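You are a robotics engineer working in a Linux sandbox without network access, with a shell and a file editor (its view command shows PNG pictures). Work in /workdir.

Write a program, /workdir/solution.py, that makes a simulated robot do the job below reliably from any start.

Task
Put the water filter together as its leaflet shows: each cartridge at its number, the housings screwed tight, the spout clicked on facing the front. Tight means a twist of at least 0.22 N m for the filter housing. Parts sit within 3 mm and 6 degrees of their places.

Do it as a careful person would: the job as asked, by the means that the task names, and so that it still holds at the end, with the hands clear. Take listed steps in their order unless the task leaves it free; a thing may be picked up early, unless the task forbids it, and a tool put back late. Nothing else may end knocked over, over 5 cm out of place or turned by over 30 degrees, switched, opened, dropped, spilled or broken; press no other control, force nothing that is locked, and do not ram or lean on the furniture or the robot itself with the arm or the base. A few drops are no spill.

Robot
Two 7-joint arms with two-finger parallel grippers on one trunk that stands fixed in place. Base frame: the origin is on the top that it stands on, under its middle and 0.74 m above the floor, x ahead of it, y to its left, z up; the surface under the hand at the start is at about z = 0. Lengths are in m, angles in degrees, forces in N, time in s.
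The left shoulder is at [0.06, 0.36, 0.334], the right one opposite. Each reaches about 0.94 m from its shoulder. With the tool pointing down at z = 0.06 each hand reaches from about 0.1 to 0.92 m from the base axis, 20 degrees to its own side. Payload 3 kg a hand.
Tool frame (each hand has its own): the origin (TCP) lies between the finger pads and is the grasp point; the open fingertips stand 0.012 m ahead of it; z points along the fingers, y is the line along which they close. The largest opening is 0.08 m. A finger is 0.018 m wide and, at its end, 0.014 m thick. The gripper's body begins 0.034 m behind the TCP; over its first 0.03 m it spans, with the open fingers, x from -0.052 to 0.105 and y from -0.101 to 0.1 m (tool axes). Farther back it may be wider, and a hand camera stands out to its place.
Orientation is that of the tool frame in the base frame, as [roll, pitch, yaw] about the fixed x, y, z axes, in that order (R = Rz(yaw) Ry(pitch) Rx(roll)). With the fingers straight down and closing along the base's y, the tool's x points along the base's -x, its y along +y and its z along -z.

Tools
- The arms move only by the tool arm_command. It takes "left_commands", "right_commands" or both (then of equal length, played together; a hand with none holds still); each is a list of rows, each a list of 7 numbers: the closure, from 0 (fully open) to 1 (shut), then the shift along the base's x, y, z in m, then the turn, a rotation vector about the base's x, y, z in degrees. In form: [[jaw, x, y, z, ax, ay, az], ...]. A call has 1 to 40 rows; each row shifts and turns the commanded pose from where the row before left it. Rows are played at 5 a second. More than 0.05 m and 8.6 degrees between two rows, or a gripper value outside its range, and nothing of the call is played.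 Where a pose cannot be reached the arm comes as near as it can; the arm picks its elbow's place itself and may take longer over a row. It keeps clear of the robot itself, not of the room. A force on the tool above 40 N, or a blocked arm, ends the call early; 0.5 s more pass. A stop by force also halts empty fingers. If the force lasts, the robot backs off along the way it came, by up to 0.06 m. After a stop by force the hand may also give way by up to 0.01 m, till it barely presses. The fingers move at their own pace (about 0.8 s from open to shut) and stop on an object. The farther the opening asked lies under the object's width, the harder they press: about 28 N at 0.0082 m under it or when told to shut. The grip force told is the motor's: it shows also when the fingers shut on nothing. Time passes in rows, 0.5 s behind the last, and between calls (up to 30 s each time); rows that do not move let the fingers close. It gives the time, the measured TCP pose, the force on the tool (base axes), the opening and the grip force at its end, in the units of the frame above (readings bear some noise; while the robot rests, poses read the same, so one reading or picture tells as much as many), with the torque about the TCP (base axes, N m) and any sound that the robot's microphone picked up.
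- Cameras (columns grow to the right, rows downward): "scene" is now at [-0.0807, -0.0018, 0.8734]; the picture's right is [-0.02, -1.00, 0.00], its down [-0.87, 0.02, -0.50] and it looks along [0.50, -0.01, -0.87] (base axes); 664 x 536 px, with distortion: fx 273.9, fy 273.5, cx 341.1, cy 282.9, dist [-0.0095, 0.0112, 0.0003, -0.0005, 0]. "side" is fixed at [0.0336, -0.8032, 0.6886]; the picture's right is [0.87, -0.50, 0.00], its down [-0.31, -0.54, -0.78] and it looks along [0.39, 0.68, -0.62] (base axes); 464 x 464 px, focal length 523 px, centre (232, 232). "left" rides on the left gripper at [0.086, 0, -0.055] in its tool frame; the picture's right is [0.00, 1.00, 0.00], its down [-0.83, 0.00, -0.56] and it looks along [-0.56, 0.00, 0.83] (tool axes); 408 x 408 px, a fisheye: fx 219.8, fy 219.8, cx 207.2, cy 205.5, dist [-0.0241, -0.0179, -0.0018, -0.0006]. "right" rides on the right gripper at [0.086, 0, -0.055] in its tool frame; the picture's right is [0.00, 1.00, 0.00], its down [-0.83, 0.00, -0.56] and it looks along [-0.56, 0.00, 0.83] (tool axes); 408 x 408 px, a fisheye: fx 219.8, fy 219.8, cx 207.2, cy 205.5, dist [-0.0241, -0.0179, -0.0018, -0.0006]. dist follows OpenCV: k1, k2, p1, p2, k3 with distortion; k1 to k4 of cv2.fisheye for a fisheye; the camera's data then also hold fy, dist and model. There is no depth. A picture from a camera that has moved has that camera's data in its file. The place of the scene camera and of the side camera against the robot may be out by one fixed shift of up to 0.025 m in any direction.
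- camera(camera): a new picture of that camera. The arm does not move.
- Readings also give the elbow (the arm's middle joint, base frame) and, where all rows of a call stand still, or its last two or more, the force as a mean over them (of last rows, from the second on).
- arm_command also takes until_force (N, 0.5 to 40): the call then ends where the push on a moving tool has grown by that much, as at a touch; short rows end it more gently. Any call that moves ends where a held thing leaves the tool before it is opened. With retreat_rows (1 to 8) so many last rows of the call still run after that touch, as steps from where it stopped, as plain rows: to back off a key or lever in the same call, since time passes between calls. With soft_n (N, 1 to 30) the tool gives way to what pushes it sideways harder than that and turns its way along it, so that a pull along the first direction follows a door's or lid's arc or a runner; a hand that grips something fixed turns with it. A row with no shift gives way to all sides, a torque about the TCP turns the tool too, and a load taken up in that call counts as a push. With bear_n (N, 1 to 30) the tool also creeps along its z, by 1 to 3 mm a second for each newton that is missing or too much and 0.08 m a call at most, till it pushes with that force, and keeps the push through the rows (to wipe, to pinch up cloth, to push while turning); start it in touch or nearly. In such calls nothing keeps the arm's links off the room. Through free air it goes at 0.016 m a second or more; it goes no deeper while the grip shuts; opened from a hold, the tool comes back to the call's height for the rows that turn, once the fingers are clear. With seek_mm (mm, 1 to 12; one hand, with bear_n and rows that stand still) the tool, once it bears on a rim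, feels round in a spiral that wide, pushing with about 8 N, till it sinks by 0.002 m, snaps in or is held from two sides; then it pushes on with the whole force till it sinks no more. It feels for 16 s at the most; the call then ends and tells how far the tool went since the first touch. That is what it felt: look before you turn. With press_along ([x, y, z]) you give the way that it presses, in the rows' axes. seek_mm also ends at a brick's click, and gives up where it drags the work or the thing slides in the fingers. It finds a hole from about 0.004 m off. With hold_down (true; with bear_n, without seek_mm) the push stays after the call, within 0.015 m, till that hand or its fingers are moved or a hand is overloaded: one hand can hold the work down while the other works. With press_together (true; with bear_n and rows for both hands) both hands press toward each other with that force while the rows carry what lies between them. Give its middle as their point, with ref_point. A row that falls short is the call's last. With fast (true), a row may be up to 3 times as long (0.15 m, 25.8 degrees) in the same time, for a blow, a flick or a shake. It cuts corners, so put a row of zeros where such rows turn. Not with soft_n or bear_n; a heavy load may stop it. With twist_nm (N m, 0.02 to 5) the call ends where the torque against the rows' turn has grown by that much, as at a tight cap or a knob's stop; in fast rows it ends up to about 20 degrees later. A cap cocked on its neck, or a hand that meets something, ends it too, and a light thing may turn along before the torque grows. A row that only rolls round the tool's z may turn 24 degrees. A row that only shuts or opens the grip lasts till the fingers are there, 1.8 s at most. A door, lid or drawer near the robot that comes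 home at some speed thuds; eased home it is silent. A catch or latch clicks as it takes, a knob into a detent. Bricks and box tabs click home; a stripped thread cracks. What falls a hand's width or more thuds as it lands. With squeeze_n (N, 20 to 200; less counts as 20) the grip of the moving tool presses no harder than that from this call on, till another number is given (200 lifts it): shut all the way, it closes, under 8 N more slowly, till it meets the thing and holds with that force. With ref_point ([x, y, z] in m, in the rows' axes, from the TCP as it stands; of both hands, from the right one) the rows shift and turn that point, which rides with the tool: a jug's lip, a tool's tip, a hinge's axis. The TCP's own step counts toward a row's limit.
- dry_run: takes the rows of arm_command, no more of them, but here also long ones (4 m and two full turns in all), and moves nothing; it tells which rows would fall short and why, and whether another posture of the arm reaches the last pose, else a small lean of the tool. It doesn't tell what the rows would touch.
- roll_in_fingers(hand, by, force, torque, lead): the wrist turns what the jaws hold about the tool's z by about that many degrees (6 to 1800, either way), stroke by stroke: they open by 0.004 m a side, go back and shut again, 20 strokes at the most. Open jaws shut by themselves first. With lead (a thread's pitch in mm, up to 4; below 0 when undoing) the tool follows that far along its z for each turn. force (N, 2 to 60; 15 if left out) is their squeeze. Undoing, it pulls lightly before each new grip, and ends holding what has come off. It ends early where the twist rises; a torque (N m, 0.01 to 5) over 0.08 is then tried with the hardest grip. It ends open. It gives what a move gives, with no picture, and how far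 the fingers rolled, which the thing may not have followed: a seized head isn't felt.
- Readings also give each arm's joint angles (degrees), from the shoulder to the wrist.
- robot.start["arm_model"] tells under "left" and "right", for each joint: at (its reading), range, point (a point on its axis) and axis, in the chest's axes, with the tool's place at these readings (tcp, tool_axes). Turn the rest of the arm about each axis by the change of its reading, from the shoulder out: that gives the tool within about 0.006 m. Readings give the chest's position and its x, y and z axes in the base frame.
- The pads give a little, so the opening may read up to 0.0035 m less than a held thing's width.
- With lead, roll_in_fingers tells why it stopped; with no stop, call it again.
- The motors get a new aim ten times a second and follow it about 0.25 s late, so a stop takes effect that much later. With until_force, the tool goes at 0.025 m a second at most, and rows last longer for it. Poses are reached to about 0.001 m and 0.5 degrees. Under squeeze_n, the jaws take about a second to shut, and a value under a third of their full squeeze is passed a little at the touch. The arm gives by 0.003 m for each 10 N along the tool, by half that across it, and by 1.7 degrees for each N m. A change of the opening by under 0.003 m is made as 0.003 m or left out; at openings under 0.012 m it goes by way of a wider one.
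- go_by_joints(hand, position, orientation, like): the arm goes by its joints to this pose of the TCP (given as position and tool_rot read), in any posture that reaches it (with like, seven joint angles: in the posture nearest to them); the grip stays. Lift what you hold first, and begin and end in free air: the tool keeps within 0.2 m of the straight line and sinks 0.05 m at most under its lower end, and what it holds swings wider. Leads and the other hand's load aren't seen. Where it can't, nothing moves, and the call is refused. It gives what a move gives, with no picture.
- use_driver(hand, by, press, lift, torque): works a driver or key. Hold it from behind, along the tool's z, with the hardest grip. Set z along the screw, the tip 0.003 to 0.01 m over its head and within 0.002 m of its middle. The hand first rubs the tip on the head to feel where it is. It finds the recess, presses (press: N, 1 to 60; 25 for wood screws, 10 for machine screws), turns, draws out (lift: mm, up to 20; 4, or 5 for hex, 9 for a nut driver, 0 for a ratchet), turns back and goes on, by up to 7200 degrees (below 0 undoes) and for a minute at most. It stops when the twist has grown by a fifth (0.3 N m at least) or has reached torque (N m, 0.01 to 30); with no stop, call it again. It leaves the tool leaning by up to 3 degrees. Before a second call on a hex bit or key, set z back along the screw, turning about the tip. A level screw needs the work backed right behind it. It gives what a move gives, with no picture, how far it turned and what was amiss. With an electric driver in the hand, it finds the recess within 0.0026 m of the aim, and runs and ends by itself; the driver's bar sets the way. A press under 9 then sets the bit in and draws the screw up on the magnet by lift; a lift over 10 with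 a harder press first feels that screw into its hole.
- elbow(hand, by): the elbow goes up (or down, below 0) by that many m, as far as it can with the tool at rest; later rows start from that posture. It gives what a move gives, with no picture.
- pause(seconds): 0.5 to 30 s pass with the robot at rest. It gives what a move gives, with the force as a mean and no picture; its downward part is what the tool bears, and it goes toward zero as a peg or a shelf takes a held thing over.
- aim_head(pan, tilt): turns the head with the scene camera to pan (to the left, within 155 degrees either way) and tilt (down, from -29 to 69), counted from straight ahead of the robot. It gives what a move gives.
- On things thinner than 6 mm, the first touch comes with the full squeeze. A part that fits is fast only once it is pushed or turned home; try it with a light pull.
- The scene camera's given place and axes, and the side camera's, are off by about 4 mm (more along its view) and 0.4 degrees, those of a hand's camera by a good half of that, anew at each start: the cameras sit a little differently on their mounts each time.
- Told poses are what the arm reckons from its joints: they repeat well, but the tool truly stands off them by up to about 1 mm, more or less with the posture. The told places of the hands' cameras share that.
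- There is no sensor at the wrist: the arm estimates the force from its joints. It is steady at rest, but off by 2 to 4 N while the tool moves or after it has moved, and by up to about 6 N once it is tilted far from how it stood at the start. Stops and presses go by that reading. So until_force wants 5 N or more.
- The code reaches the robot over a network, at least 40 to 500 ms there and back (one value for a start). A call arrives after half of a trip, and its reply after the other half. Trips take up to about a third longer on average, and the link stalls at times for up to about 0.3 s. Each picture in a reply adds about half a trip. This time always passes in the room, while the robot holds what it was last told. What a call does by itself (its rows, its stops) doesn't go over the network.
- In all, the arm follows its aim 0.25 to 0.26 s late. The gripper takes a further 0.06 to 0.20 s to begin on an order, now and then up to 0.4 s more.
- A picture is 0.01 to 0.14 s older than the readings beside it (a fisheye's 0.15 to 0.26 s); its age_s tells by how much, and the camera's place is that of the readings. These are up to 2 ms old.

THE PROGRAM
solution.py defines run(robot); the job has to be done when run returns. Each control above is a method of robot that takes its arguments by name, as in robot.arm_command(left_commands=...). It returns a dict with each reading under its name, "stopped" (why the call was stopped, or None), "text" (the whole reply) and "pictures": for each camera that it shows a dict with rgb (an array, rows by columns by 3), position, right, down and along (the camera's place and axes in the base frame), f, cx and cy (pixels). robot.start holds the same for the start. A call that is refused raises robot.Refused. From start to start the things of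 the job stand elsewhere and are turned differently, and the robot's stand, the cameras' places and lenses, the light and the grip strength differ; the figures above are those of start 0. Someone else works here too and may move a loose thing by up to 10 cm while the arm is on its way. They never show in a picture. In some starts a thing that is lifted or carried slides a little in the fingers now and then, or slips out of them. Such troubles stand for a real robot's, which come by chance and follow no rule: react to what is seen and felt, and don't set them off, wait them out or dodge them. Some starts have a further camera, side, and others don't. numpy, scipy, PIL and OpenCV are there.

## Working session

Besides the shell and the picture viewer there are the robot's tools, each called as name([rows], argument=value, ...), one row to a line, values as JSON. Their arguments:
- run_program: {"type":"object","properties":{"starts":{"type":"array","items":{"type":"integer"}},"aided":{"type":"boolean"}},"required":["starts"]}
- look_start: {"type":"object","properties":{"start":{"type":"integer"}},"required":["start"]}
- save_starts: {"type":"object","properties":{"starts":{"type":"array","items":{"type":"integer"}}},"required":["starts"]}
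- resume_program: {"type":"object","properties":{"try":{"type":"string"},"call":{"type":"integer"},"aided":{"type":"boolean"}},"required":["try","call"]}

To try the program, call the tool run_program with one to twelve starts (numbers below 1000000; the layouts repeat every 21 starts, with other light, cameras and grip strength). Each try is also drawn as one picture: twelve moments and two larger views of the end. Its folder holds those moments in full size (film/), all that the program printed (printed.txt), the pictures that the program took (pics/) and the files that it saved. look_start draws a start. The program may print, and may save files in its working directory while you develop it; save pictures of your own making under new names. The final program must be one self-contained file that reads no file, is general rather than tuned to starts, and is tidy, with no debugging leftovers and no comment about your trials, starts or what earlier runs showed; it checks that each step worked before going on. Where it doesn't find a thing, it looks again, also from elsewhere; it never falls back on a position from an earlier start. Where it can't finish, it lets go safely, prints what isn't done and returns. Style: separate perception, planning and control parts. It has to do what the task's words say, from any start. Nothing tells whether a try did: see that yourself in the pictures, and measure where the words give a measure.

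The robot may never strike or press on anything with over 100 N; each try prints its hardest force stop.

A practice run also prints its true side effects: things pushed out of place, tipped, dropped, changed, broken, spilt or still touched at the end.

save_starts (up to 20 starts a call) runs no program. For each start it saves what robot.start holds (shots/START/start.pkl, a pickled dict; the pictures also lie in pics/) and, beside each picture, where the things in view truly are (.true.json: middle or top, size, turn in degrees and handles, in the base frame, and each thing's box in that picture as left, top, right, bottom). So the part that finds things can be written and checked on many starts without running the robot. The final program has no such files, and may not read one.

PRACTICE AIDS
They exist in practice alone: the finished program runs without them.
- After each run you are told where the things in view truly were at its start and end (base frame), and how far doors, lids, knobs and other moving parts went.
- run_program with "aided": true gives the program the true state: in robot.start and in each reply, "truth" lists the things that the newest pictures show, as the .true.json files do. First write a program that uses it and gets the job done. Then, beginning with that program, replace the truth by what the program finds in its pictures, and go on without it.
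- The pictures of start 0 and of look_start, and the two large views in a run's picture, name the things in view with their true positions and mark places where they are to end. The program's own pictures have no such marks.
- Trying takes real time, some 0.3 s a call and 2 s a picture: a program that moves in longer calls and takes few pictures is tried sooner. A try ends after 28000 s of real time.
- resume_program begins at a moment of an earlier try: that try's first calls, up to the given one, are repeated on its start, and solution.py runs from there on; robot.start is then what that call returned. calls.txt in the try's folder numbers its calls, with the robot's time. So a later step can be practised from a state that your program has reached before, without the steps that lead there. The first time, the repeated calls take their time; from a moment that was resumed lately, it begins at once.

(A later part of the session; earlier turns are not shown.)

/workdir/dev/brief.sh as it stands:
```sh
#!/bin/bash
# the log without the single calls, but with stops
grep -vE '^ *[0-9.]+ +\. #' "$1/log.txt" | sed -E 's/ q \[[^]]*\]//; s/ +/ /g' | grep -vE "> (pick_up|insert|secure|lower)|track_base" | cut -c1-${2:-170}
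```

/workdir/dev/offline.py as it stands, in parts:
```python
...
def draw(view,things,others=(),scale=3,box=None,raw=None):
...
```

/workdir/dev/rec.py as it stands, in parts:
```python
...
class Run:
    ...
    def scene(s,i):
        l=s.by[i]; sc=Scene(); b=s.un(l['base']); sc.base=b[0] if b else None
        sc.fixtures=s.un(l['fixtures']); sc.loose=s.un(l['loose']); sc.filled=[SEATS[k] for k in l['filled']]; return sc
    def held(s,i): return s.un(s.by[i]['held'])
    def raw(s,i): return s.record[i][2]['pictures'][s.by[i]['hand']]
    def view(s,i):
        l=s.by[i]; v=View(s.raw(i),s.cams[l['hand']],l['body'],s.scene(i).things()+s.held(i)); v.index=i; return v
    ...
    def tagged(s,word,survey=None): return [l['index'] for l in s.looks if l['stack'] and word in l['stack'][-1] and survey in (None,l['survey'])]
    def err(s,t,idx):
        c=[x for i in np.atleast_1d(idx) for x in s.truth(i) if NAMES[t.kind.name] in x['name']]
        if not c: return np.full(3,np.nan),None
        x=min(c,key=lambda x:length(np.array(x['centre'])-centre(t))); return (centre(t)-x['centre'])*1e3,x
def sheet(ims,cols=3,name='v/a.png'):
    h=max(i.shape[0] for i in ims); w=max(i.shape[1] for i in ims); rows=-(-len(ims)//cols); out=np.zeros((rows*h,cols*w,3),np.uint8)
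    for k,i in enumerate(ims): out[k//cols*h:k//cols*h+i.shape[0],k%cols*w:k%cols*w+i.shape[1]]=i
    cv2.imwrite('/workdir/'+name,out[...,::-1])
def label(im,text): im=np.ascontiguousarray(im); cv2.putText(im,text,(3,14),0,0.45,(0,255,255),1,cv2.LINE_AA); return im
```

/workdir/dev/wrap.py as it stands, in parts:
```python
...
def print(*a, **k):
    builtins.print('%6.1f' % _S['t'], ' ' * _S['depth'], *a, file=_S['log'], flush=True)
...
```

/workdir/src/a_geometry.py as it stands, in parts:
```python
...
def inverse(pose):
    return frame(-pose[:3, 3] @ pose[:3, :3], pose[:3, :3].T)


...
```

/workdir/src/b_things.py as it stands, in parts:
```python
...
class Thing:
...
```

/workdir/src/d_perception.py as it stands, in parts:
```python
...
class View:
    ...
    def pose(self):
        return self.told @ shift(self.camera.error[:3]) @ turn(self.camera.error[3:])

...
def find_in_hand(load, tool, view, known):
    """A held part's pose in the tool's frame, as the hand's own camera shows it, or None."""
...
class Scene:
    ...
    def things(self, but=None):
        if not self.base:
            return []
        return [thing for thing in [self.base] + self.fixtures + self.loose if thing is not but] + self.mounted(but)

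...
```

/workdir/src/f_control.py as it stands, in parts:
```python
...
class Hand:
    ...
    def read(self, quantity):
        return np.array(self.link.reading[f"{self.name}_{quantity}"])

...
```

```bash
cd /workdir && cat > dev/calls.sh <<'EOF'
#!/bin/bash
# calls.sh run t0 t1 [width]
awk -v a=$2 -v b=$3 '$1>=a && $1<=b' $1/log.txt | grep -vE "cam [lr]" | sed -E "s/ +/ /g; s/STOP stopped in row/STOP/; s/\(right hand\): |\(left hand\): //; s/ q \[[^]]*\]//; s/the force on the tool changed by as much as was asked.*/force/; s/; the commanded pose.*//; s/\[ /[/g; s/ \]/]/g; s/'//g; s/(-?0\. )+0\.\]/0]/; s/true tilt/tt/" | cut -c1-${4:-190}
EOF
chmod +x dev/calls.sh; for n in 1 5; do dev/brief.sh runs/024_start$n 150 | grep -vE "check_load|= track |^ [a-z]+ .*at \[|> survey|find_parts|recover" | sed -n '/complete housing 1/,$p' | head -24; echo; done; grep -E "gauge|inspect" runs/024_start*/log.txt | sed -E 's/ +/ /g; s/.*= //; s/ring at.*lean/lean/; s/\|.*true//; s/\(.*//' | tr '\n' ';'
```

```text
 544.0 > complete housing 1
 544.0 = next_pick <right [ 313.6 -120.8 91. ] tilt -0 yaw 75 cost 175> (3.5s)
 560.7 = next_place <right [317.8 211. 134.1] tilt -0 yaw 45 cost 114> True (0.1s)
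 582.3 > screw housing 1
 582.3 = screwing <right [318. 213. 137.] tilt 0 yaw -30 cost 513> 275 (0.1s)
 657.5 = gauge 6.7 (0.2s)
 657.5 > screw housing 1
 657.5 = screwing <right [318. 213. 137.] tilt 0 yaw -30 cost 522> 275 (0.2s)
 736.5 = gauge 4.0 (0.2s)
 736.5 > screw housing 1
 736.5 = screwing <right [318. 213. 137.] tilt 0 yaw -30 cost 521> 275 (0.2s)
 812.3 = gauge 1.2 (0.2s)
 812.3 housing 1: the part does not go home
 812.3 housing 1: no housing is within reach
 812.3 housing 1: no housing is within reach
 839.5 = next_pick <right [561.6 -51.8 91. ] tilt 0 yaw 60 cost 222> (2.5s)
 862.7 = next_place <right [317.9 211. 133.8] tilt -0 yaw 60 cost 93> True (0.1s)
 935.3 housing 1: the part does not go on
 936.3 = next_place <right [314.6 212.6 133.8] tilt 1 yaw -149 cost 104> True (0.1s)
1001.5 housing 1: the part does not go on
1002.5 = next_place <right [318.7 212.3 134.4] tilt 2 yaw -90 cost 104> True (0.1s)
1006.0 housing 1: the base is not where it was
1007.2 = next_place <right [317. 210. 136.2] tilt 6 yaw -15 cost 149> True (0.1s)
1084.1 housing 1: the part does not go on

 459.4 > complete housing 1
 459.4 = next_pick <right [ 387. -264.3 91. ] tilt 0 yaw 45 cost 179> (3.2s)
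 479.1 = next_place <right [321.5 61.6 135.4] tilt -0 yaw 90 cost 73> True (0.1s)
 497.3 > screw housing 1
 497.3 = screwing <right [320.6 62.2 137. ] tilt 0 yaw -30 cost 189> 255 (0.2s)
 580.2 housing 1: the right hand fell short
 580.2 > screw housing 1
 580.2 = screwing <left [320.6 62.2 137. ] tilt 0 yaw 60 cost 516> 265 (0.2s)
 640.9 = gauge 0.2 (0.1s)
 640.9 > complete housing 2
 640.9 = next_pick <right [ 300.9 -277.1 90.6] tilt 28 yaw 15 cost 260> (2.7s)
 658.9 = next_place <right [321.7 -28.4 134.2] tilt 28 yaw -30 cost 77> True (0.1s)
 727.7 housing 2: the part does not go on
 728.7 = next_place <right [315.7 -26.4 135.7] tilt 47 yaw 180 cost 234> True (0.1s)
 790.0 housing 2: the part does not go on
 791.4 = next_place <right [320.7 -28.3 135.6] tilt 47 yaw -60 cost 394> True (0.1s)
 798.2 housing 2: the base is not where it was
 798.2 = next_place <right [315.7 -25.7 134.6] tilt 47 yaw 180 cost 536> True (0.1s)
 861.0 housing 2: the part does not go on
 862.4 = next_place <right [315.8 -28.4 136.7] tilt 47 yaw -151 cost 628> True (0.1s)
 928.6 housing 2: the part does not go on
 930.1 = next_place <right [323.9 -22.9 134.3] tilt 39 yaw 45 cost 251> True (0.1s)
 930.1 !! refused go_by_joints it found no way there; nothing moved
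 990.1 housing 2: the part does not go on

inspect off [ 0.3 0.2 -0.4] lean 2.4  tilt 0 ;inspect off [-0.5 -0. 11.2] lean 20.1  tilt 20 ;inspect off [-0.1 0.1 -0.6] lean 2.4  tilt 0 ;inspect off [0.6 0. 1.4] lean 2.6  tilt 0 ;gauge 0.3 ;gauge 0.3 ;gauge 0.4 ;gauge 0.4 ;gauge 0.2 ;gauge 0.3 ;gauge 0.0 ;gauge 0.3 ;gauge 0.3 ;gauge -0.2 ;inspect off [-0.4 0.2 1. ] spout at [ 342.1 -230.3 70.4] lean 1.0 yaw -5.6  tilt 0 yaw -5.0 ;inspect off [ 0.4 -0. 5.2] lean 17.7  tilt 14 ;inspect off [-0.3 0. 2.1] lean 0.9  tilt 0 ;inspect off [ 0.4 -0.5 3.4] lean 1.1  tilt 6 ;inspect off [0.4 0.4 1.9] lean 18.8  tilt 0 ;inspect off [0.2 0. 1.5] lean 1.2  tilt 0 ;gauge 0.2 ;gauge 0.4 ;gauge 0.4 ;gauge 0.6 ;gauge 0.7 ;gauge 0.4 ;gauge 6.7 ;gauge 4.0 ;gauge 1.2 ;inspect off [-0.1 0.1 7.8] lean 8.5  tilt 12 ;inspect off [ 0.3 0.2 -0.1] lean 2.5  tilt 0 ;inspect off [ 0.9 -0.4 10.2] lean 20.1  tilt 20 ;inspect off [-0.1 -0.3 1.8] lean 0.5  tilt 0 ;inspect off [-0.5 -0.1 -0.2] lean 2.3  tilt 0 ;gauge 0.2 ;gauge 0.4 ;gauge 0.3 ;gauge 0.1 ;gauge -0.0 ;gauge 0.5 ;gauge 0.2 ;
```

```bash
cd /workdir && dev/calls.sh runs/024_start1 560 625 170 | grep -vE "track_base" | head -36; echo ...; dev/calls.sh runs/024_start5 560 582 170 | head -14
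```

```text
 560.7 . #360 arm r 10 x [0. -0. 150] -> [314.6 -122.8 241.6] [179.7 0.1 -105.3] F [1.2 -1.9 -2.2] Mz 0.01 gap 52.1 32.9 
 560.7 = check_load in tool [-1.5 0.4 39.1] [-0.3 -0.2] housing at [314.5 -121.1 202.5] lean 0.5 | err [-0.5 0.9 -0.5] tt 0 (0.2s)
 560.7 = next_place <right [317.8 211. 134.1] tilt -0 yaw 45 cost 114> True (0.1s)
 560.7 > insert housing 1 <right [317.8 211. 134.1] tilt -0 yaw 45 cost 114>
 562.8 . #362 go_ r -> [331.8 47.1 266.4] [-178.3 -1.9 -117.1] F [0.9 0.1 -1.5] Mz -0.12 gap 52.1 32.3 
 564.6 . #363 go_ r -> [318. 211.1 260.9] [-179.7 0.2 -134.9] F [-0.1 -0.3 -1.9] Mz 0.04 gap 52.1 33.8 
 564.6 = check_load in tool [-1. 0.3 39.] [-0.7 -0.1] housing at [318.7 211.9 221.9] lean 0.6 | err [-0.3 -0.1 -0.1] tt 1 (0.2s)
 565.9 . #366 arm r 1 x [-0.2 0.3 -10.9 0.5 -0.2 0.] -> [317.3 211.5 250.3] [-179.8 0.9 -134.9] F [0.8 -1.1 -1.] Mz 0.28 gap 52.1 33.5 
 565.9 = check_load in tool [-0.7 0.1 39.2] [-0.3 0.1] housing at [318.2 212.4 211.1] lean 0.7 | err [-0.8 0.4 -0.9] tt 1 (0.2s)
 567.7 . #368 arm r 4 x [0.2 0.7 -16.1 -0.3 0.6 -0.] -> [318.1 212. 234.4] [179.9 0.4 -134.9] F [0.2 -0.1 -0.8] Mz 0.08 gap 52.1 33.1 
 568.5 . #369 arm r 1 x [-0.5 0.2 -0.2 -0.1 0.1 -0.] -> [317.9 212. 234.3] [179.9 0.4 -134.9] F [0.1 -0.2 -0.8] Mz 0.09 gap 52.1 33.0 
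 569.3 . #370 arm r 1 x [-0.3 0.2 -0.1 -0.1 0.1 -0.] -> [316.9 212.6 233.9] [179.7 -0.1 -134.9] F [0.3 0.8 -1.2] Mz -0.05 gap 52.1 32.9 
 570.1 . #371 arm r 1 x [0.5 -0.3 0.2 0.1 -0.3 -0.] -> [317. 212.6 233.7] [179.9 0.4 -134.9] F [1.8 1.4 -1.] Mz -0.01 gap 52.1 32.6 
 570.9 . #372 arm r 1 x [0.4 -0.3 0.4 -0.1 0.1 -0.] -> [318. 211.9 234.7] [179.9 0.4 -134.9] F [1.2 1.5 -1.] Mz -0.03 gap 52.1 33.3 
 571.6 . #373 arm r 1 x [-0.4 0.3 -0.4 -0.1 0.1 -0.] -> [318. 211.9 234.6] [179.9 0.4 -134.9] F [1.2 1.4 -1.1] Mz -0.04 gap 52.1 33.3 
 572.4 . #374 arm r 1 x [-0.4 0.3 -0.3 -0.1 0.1 -0.] -> [316.9 212.6 233.4] [179.9 0.4 -134.9] F [1.5 1.2 -1.3] Mz 0.06 gap 52.1 32.7 
 573.2 . #375 arm r 1 x [0.5 -0.3 0.6 -0.1 0.1 -0.] -> [317.7 212.3 234.2] [179.9 0.4 -135.] F [0.6 -0.3 -2.1] Mz 0.0 gap 52.1 33.1 
 573.2 > lower housing 1
 574.6 . #376 arm r 4 x [0. 0. -7. 0] {until_force: 9} -> [317.7 212.4 227.3] [179.9 0.3 -135.] F [0.4 -0.7 -1.] Mz 0.12 gap 52.1 32.8 
 578.4 . #377 arm r 16 x [0. 0. -76.1 0] {until_force: 12} -> [317.6 212.2 150.2] [179.9 0.4 -134.9] F [-1.1 -0.3 -3.2] Mz 0.18 gap 52.1 33.0 
 580.0 . #378 arm r 6 x [0. 0. -10] {until_force: 9} -> [318.2 212.5 147.5] [-179.9 0.3 -135.] F [1.2 -0.8 0.3] Mz 0.25 gap 52.1 32.9 STOP 5 force
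 581.0 . #379 arm r 1 x [0] -> [317.4 212.3 147.3] [180. 0.3 -135.] F [1.2 -0.9 -0.9] Mz 0.12 gap 69.9 0.1 
 582.3 . #380 arm r 3 x [-0.3 -0.3 70] -> [317.7 211.2 217.7] [-179.9 -0.1 -135.1] F [2.4 0. -2.2] Mz 0.0 gap 69.9 0.0 
 582.3 > secure housing 1
 582.3 > screw housing 1
 582.3 = screwing <right [318. 213. 137.] tilt 0 yaw -30 cost 513> 275 (0.1s)
 585.1 . #381 go_ r -> [318.2 212.6 227.2] [-179.9 0.2 150.] F [2.3 0.8 0.3] Mz -0.03 gap 69.9 0.0 
 586.4 . #383 arm r 1 x [0] -> [318.2 212.7 227.1] [-179.9 0.2 150.1] F [2.2 0.6 0.2] Mz -0.04 gap 62.9 0.1 
 588.1 . #384 arm r 5 x [-0.2 0.3 -55.1 0.2 0.1 -0.1] -> [317.7 213.4 171.5] [179.9 -0.2 150.] F [-0.6 1. -0.4] Mz 0.23 gap 62.9 0.1 
 590.1 . #385 arm r 7 x [0.3 -0.4 -34.5 -0.2 -0.1 0.] {until_force: 9} -> [317.9 212.7 137.3] [179.9 -0.2 150.] F [1.4 -1.5 -0.1] Mz 0.36 gap 62.9 0.0 
 591.8 . #386 arm r 1 x [0] {squeeze_n: 40} -> [318.1 213.1 137.3] [179.9 0. 150.] F [1.9 -1.2 1.3] Mz 0.31 gap 51.0 33.2 
 593.7 . #387 arm r 19 x [0. 0. -2.3 0.2 0.4 -275.] {twist_nm: 0.4} -> [318.1 212.4 137.2] [-179.5 -0.1 94.8] F [0.4 -2.2 0.] Mz 0.15 gap 50.8 31.7 {right hand out of rea
 594.7 . #388 arm r 1 x [0] -> [317.9 212.7 137.3] [180. -0.2 94.9] F [1.2 -1.2 -0.3] Mz 0.11 gap 62.9 0.1 
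 595.5 . #389 arm r 1 x [0. 0. -0.3 -0. 0. -8.2] -> [317.9 212.6 137.2] [180. -0.2 94.9] F [1.2 -1.2 -0.3] Mz 0.11 gap 62.9 0.3 {right hand out of reach, approached as fa
 597.3 . #390 arm r 6 x [0.1 0.3 -0.2 -0.1 -0.1 44.1] -> [317.5 213.9 137.1] [-179.8 0.2 139.] F [1.2 -2.3 -2.1] Mz 0.08 gap 62.9 0.0 
 598.3 . #391 arm r 2 x [0.4 -0.7 -0.1 0.2 0. 8.8] -> [318.2 212.3 137.1] [180. -0.1 147.7] F [-0.9 -0.6 -0.7] Mz 0.01 gap 62.9 0.1 
...
 560.7 . #366 arm r 1 x [0.7 -0.1 0.2 0.1 -0.2 2.3] -> [321. 62.4 136.9] [-179.8 -0.1 149.] F [-1.5 -1.7 -0.7] Mz -0.1 gap 63.0 0.1 
 561.5 . #367 arm r 1 x [-0.3 -0.1 0.1 0.1 -0.2 0.8] -> [320.6 62.6 137.] [179.5 0. 150.1] F [-0.7 -1.4 -0.3] Mz -0.1 gap 63.0 0.1 
 563.8 . #368 arm r 1 x [0] {squeeze_n: 40} -> [320.2 61.5 136.5] [179.7 0. 150.1] F [0. -1. -0.3] Mz -0.13 gap 51.5 40.7 
 565.7 . #369 arm r 18 x [0. 0. -2.1 0.7 1.2 -255.] {twist_nm: 0.4} -> [320.4 61.5 135.9] [179.7 0.1 77.3] F [0.2 -5.3 -2.4] Mz -0.12 gap 51.5 41.4 {right hand out of rea
 567.5 . #370 arm r 1 x [0] -> [320.4 62.2 136.9] [179.8 -0.3 77.6] F [-1. -0.2 -1.2] Mz -0.03 gap 62.4 0.1 
 568.3 . #371 arm r 4 x [0. 0. 0.1 0.3 0.3 -67.2] -> [320.5 62.1 136.8] [179.8 -0.3 77.1] F [-1.2 0. -0.5] Mz 0.04 gap 62.4 0.1 {right hand out of reach, approached as fa
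 570.6 . #372 arm r 8 x [0.1 0.1 0.2 -0.3 0.1 58.3] -> [320.6 62.1 136.8] [180. 0.1 135.5] F [-0.7 0.2 -1.] Mz -0.17 gap 62.4 0.0 
 571.6 . #373 arm r 2 x [-0. 0.1 0.2 0. 0.1 11.6] -> [320.4 62.1 136.6] [180. 0. 147.] F [-0.8 -1.4 -0.9] Mz -0.15 gap 62.4 0.0 
 572.5 . #374 arm r 1 x [0.1 0.1 0.3 -0. -0. 2.4] -> [320.3 61.9 137.3] [-179.9 0. 149.4] F [-0.9 -1.8 -0.9] Mz -0.09 gap 62.4 0.1 
 573.3 . #375 arm r 1 x [0.2 0.3 -0.2 0.1 -0. 0.5] -> [320.3 61.9 137.2] [-180. 0. 149.9] F [-0.9 -1.6 -1.1] Mz -0.07 gap 62.4 0.0 
 575.0 . #376 arm r 1 x [0] {squeeze_n: 40} -> [320.1 61.5 137.] [-179.7 -0.1 149.9] F [-5.3 -4. 0.8] Mz -0.12 gap 51.1 41.3 
 576.9 . #377 arm r 18 x [0. 0. -2.1 -1.1 -0.9 -255.] {twist_nm: 0.4} -> [320.1 61.6 136.3] [-179.7 0.2 79.1] F [-5.2 -7. 0.2] Mz -0.03 gap 51.1 40.9 {right hand out of r
 578.4 . #378 arm r 1 x [0] -> [320.1 61.5 136.3] [-179.8 0.2 79.1] F [-1.1 -1.8 -1.3] Mz -0.09 gap 63.1 0.0 
 579.2 . #379 arm r 4 x [0. 0. 0.7 -0.3 -0.2 -65.2] -> [320. 61.5 136.3] [179.8 0.1 78.5] F [-0.8 -1.8 -0.9] Mz -0.12 gap 63.1 0.0 {right hand out of reach, approached as
```

```bash
cd /workdir && dev/calls.sh runs/024_start5 655 728 230; cat > /tmp/t.py <<'EOF'
exec(open('/workdir/dev/rec.py').read())
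np.set_printoptions(precision=1)
ims=[]
for n,word,k in ((5,'insert housing 2',(0,1)),(5,'insert housing 1',(1,)),(0,'insert spout',(0,1)),(1,'insert housing 1',(1,))):
    R=Run('runs/024_start%d'%n)
    for j in k:
        i=R.tagged(word)[j]; v=R.view(i); sc=R.scene(i); tool=R.by[i]['tool']; h=R.held(i)[0]
        f=find_in_hand(Thing(h.kind,inverse(tool)@h.pose),tool,v,sc.things()); t=Thing(h.kind,tool@f.pose) if f else h
        print(n,i,bool(f),R.err(t,i)[0],t.lean,R.err(t,i)[1]['tilt'])
        ims.append(label(draw(v,[t],sc.things(),2,(t.middle,135),R.raw(i)['rgb']),'%d/%d'%(n,i)))
sheet(ims,3)
EOF
OPENBLAS_NUM_THREADS=1 timeout 300 python /tmp/t.py
```

```text
 656.0 . #422 arm r 1 x [0] {squeeze_n: 40} -> [300.1 -273.8 90.3] [-179.6 -28.1 -165.3] F [-0.1 0.3 -0.7] Mz -0.14 gap 51.4 40.7 
 658.9 . #423 arm r 11 x [77. 20.6 150] -> [376.5 -252.8 240.4] [-179.8 -28.4 -165.2] F [-0.9 0.4 -1.6] Mz -0.11 gap 51.4 41.4 
 658.9 = check_load in tool [-17.4 0.3 35.1] [27.1 -0.4] housing at [375.1 -253. 201.2] lean 0.3 | err [0.1 -0. -0.8] tt 0 (0.2s)
 658.9 = next_place <right [321.7 -28.4 134.2] tilt 28 yaw -30 cost 77> True (0.1s)
 658.9 > insert housing 2 <right [321.7 -28.4 134.2] tilt 28 yaw -30 cost 77>
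 660.8 . #425 go_ r -> [369.7 -168.2 278.1] [177.4 -28.7 167.4] F [0.1 -0.9 -0.3] Mz -0.1 gap 51.4 40.0 
 662.2 . #426 go_ r -> [321.2 -28.6 260.9] [-179.3 -28.1 149.4] F [-0.3 -1.8 -1.3] Mz -0.18 gap 51.4 41.1 
 662.2 = check_load in tool [-23.2 0.3 31.9] [36.2 -0.3] housing at [325.8 -31.5 221.8] lean 11.0 | err [5.8 -3.5 -1.2] tt 0 (0.2s)
 662.2 = track_base base at [318.5 -42. 30.] lean 0.0 yaw 0.2 | err [-0.5 -1. 0.] tt 0 yaw 0.0 (0.1s)
 663.9 . #429 arm r 2 x [-0.9 0.7 -10.5 5.8 9.4 -0.] -> [321.4 -27.7 250.9] [180. -39.4 150.] F [-0.6 0.1 1.2] Mz -0.11 gap 51.4 41.0 
 663.9 = check_load in tool [-27.9 0.5 29.7] [41.9 -0.3] housing at [324. -28.6 210.2] lean 7.7 | err [10. -5.6 -2.8] tt 11 (0.2s)
 663.9 = track_base base at [318.5 -41.9 30.] lean 0.0 yaw 0.2 | err [-0.5 -0.9 0.] tt 0 yaw 0.0 (0.0s)
 665.9 . #431 arm r 4 x [-0.8 -0.6 -15.2 3.6 6.8 0.] -> [320.2 -28.3 235.5] [-178.9 -46.9 149.2] F [-0.4 -0.4 0.] Mz -0.18 gap 51.4 40.7 
 666.7 . #432 arm r 1 x [0.3 -0. 0.1 0.4 -0.1 0.] -> [320.1 -28.3 235.4] [-179.6 -47.1 149.7] F [-0.6 -0.5 -0.3] Mz -0.15 gap 51.4 40.6 
 667.5 . #433 arm r 1 x [0.4 -0. 0.2 0] -> [320.1 -28.3 235.3] [-179.6 -47.1 149.7] F [-0.6 -0.5 -0.3] Mz -0.15 gap 51.4 40.9 
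 668.4 . #434 arm r 1 x [0.4 -0. 0.3 0] -> [321. -28.4 236.3] [-179.6 -47.1 149.7] F [-0.8 -0.2 0.1] Mz -0.07 gap 51.4 40.9 
 669.2 . #435 arm r 1 x [-0.3 0. -0.5 0] -> [321. -28.3 235.2] [-179.6 -47.1 149.7] F [-0.8 -0.7 0.6] Mz -0.12 gap 51.4 41.1 
 670.1 . #436 arm r 1 x [-0.3 -0. 0.4 0] -> [320.1 -28.4 235.8] [-179.6 -47.1 149.7] F [-0.8 -1.1 0.9] Mz -0.14 gap 51.4 41.3 
 670.9 . #437 arm r 1 x [0.4 0. -0.1 0] -> [320.9 -28.3 235.8] [-179.6 -47.1 149.7] F [-1.6 -1.4 1.3] Mz -0.27 gap 51.4 41.0 
 670.9 > lower housing 2
 672.5 . #438 arm r 4 x [0. 0. -7.1 0] {until_force: 9} -> [321.1 -28.4 232.6] [-179.6 -47. 149.7] F [-0.5 -1.9 1.4] Mz -0.34 gap 51.4 41.2 STOP 4 force
 673.7 . #439 arm r 16 x [0. 0. -79.9 0] {until_force: 12} -> [321.4 -28.2 232.6] [-179.6 -47. 149.7] F [-0.8 -0.2 0.2] Mz -0.06 gap 51.4 41.0 STOP 2 force
 690.9 . #440 arm r 5 x [0] {bear_n: 12, seek_mm: 4, press_along: [0, 0, -1]} -> [322.1 -28.2 232.6] [-179.6 -47.2 149.5] F [-1.8 -0.4 6.6] Mz -0.07 gap 51.2 40.9 {the right tool went since the first touch: [0.0007, -0.0001, -0.00
 692.0 . #441 arm r 16 x [0. 0. -79.9 0] {until_force: 12} -> [322.5 -28.4 232.4] [-179.7 -47. 149.6] F [0. -1.2 1.2] Mz -0.12 gap 51.2 40.3 STOP 2 force
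 709.3 . #442 arm r 5 x [0] {bear_n: 12, seek_mm: 4, press_along: [0, 0, -1]} -> [323.6 -28.4 232.] [-179.5 -47.3 149.7] F [-2.3 -0.6 7.5] Mz -0.21 gap 51.2 40.5 {the right tool went since the first touch: [0.0009, -0.0002, -0.000
 710.4 . #443 arm r 16 x [0. 0. -79.4 0] {until_force: 12} -> [323.7 -28.4 231.8] [-179.5 -47.2 149.7] F [-0.8 -2.2 -1.1] Mz -0.28 gap 51.2 40.7 STOP 2 force
 727.7 . #444 arm r 5 x [0] {bear_n: 12, seek_mm: 4, press_along: [0, 0, -1]} -> [323.9 -28.7 231.5] [-179.8 -46.9 150.5] F [-1.2 -0.9 5.8] Mz -0.25 gap 51.2 40.5 {the right tool went since the first touch: [0.0006, -0.0004, -0.00
 727.7 housing 2: the part does not go on
 727.7 > recover 
5 428 True [ 5.8 -3.5 -1.2] 11.031716824190568 0
5 430 True [10.  -5.6 -2.8] 7.65877384112148 11
5 314 True [-0.4  0.1  0.2] 0.3297804811661038 1
0 580 True [-0.8 -2.5 -1.4] 0.25071190981647923 1
0 582 True [-0.5 -2.2 -0.4] 0.38785274843383555 1
1 367 True [-0.8  0.4 -0.9] 0.6805548355226594 1
```

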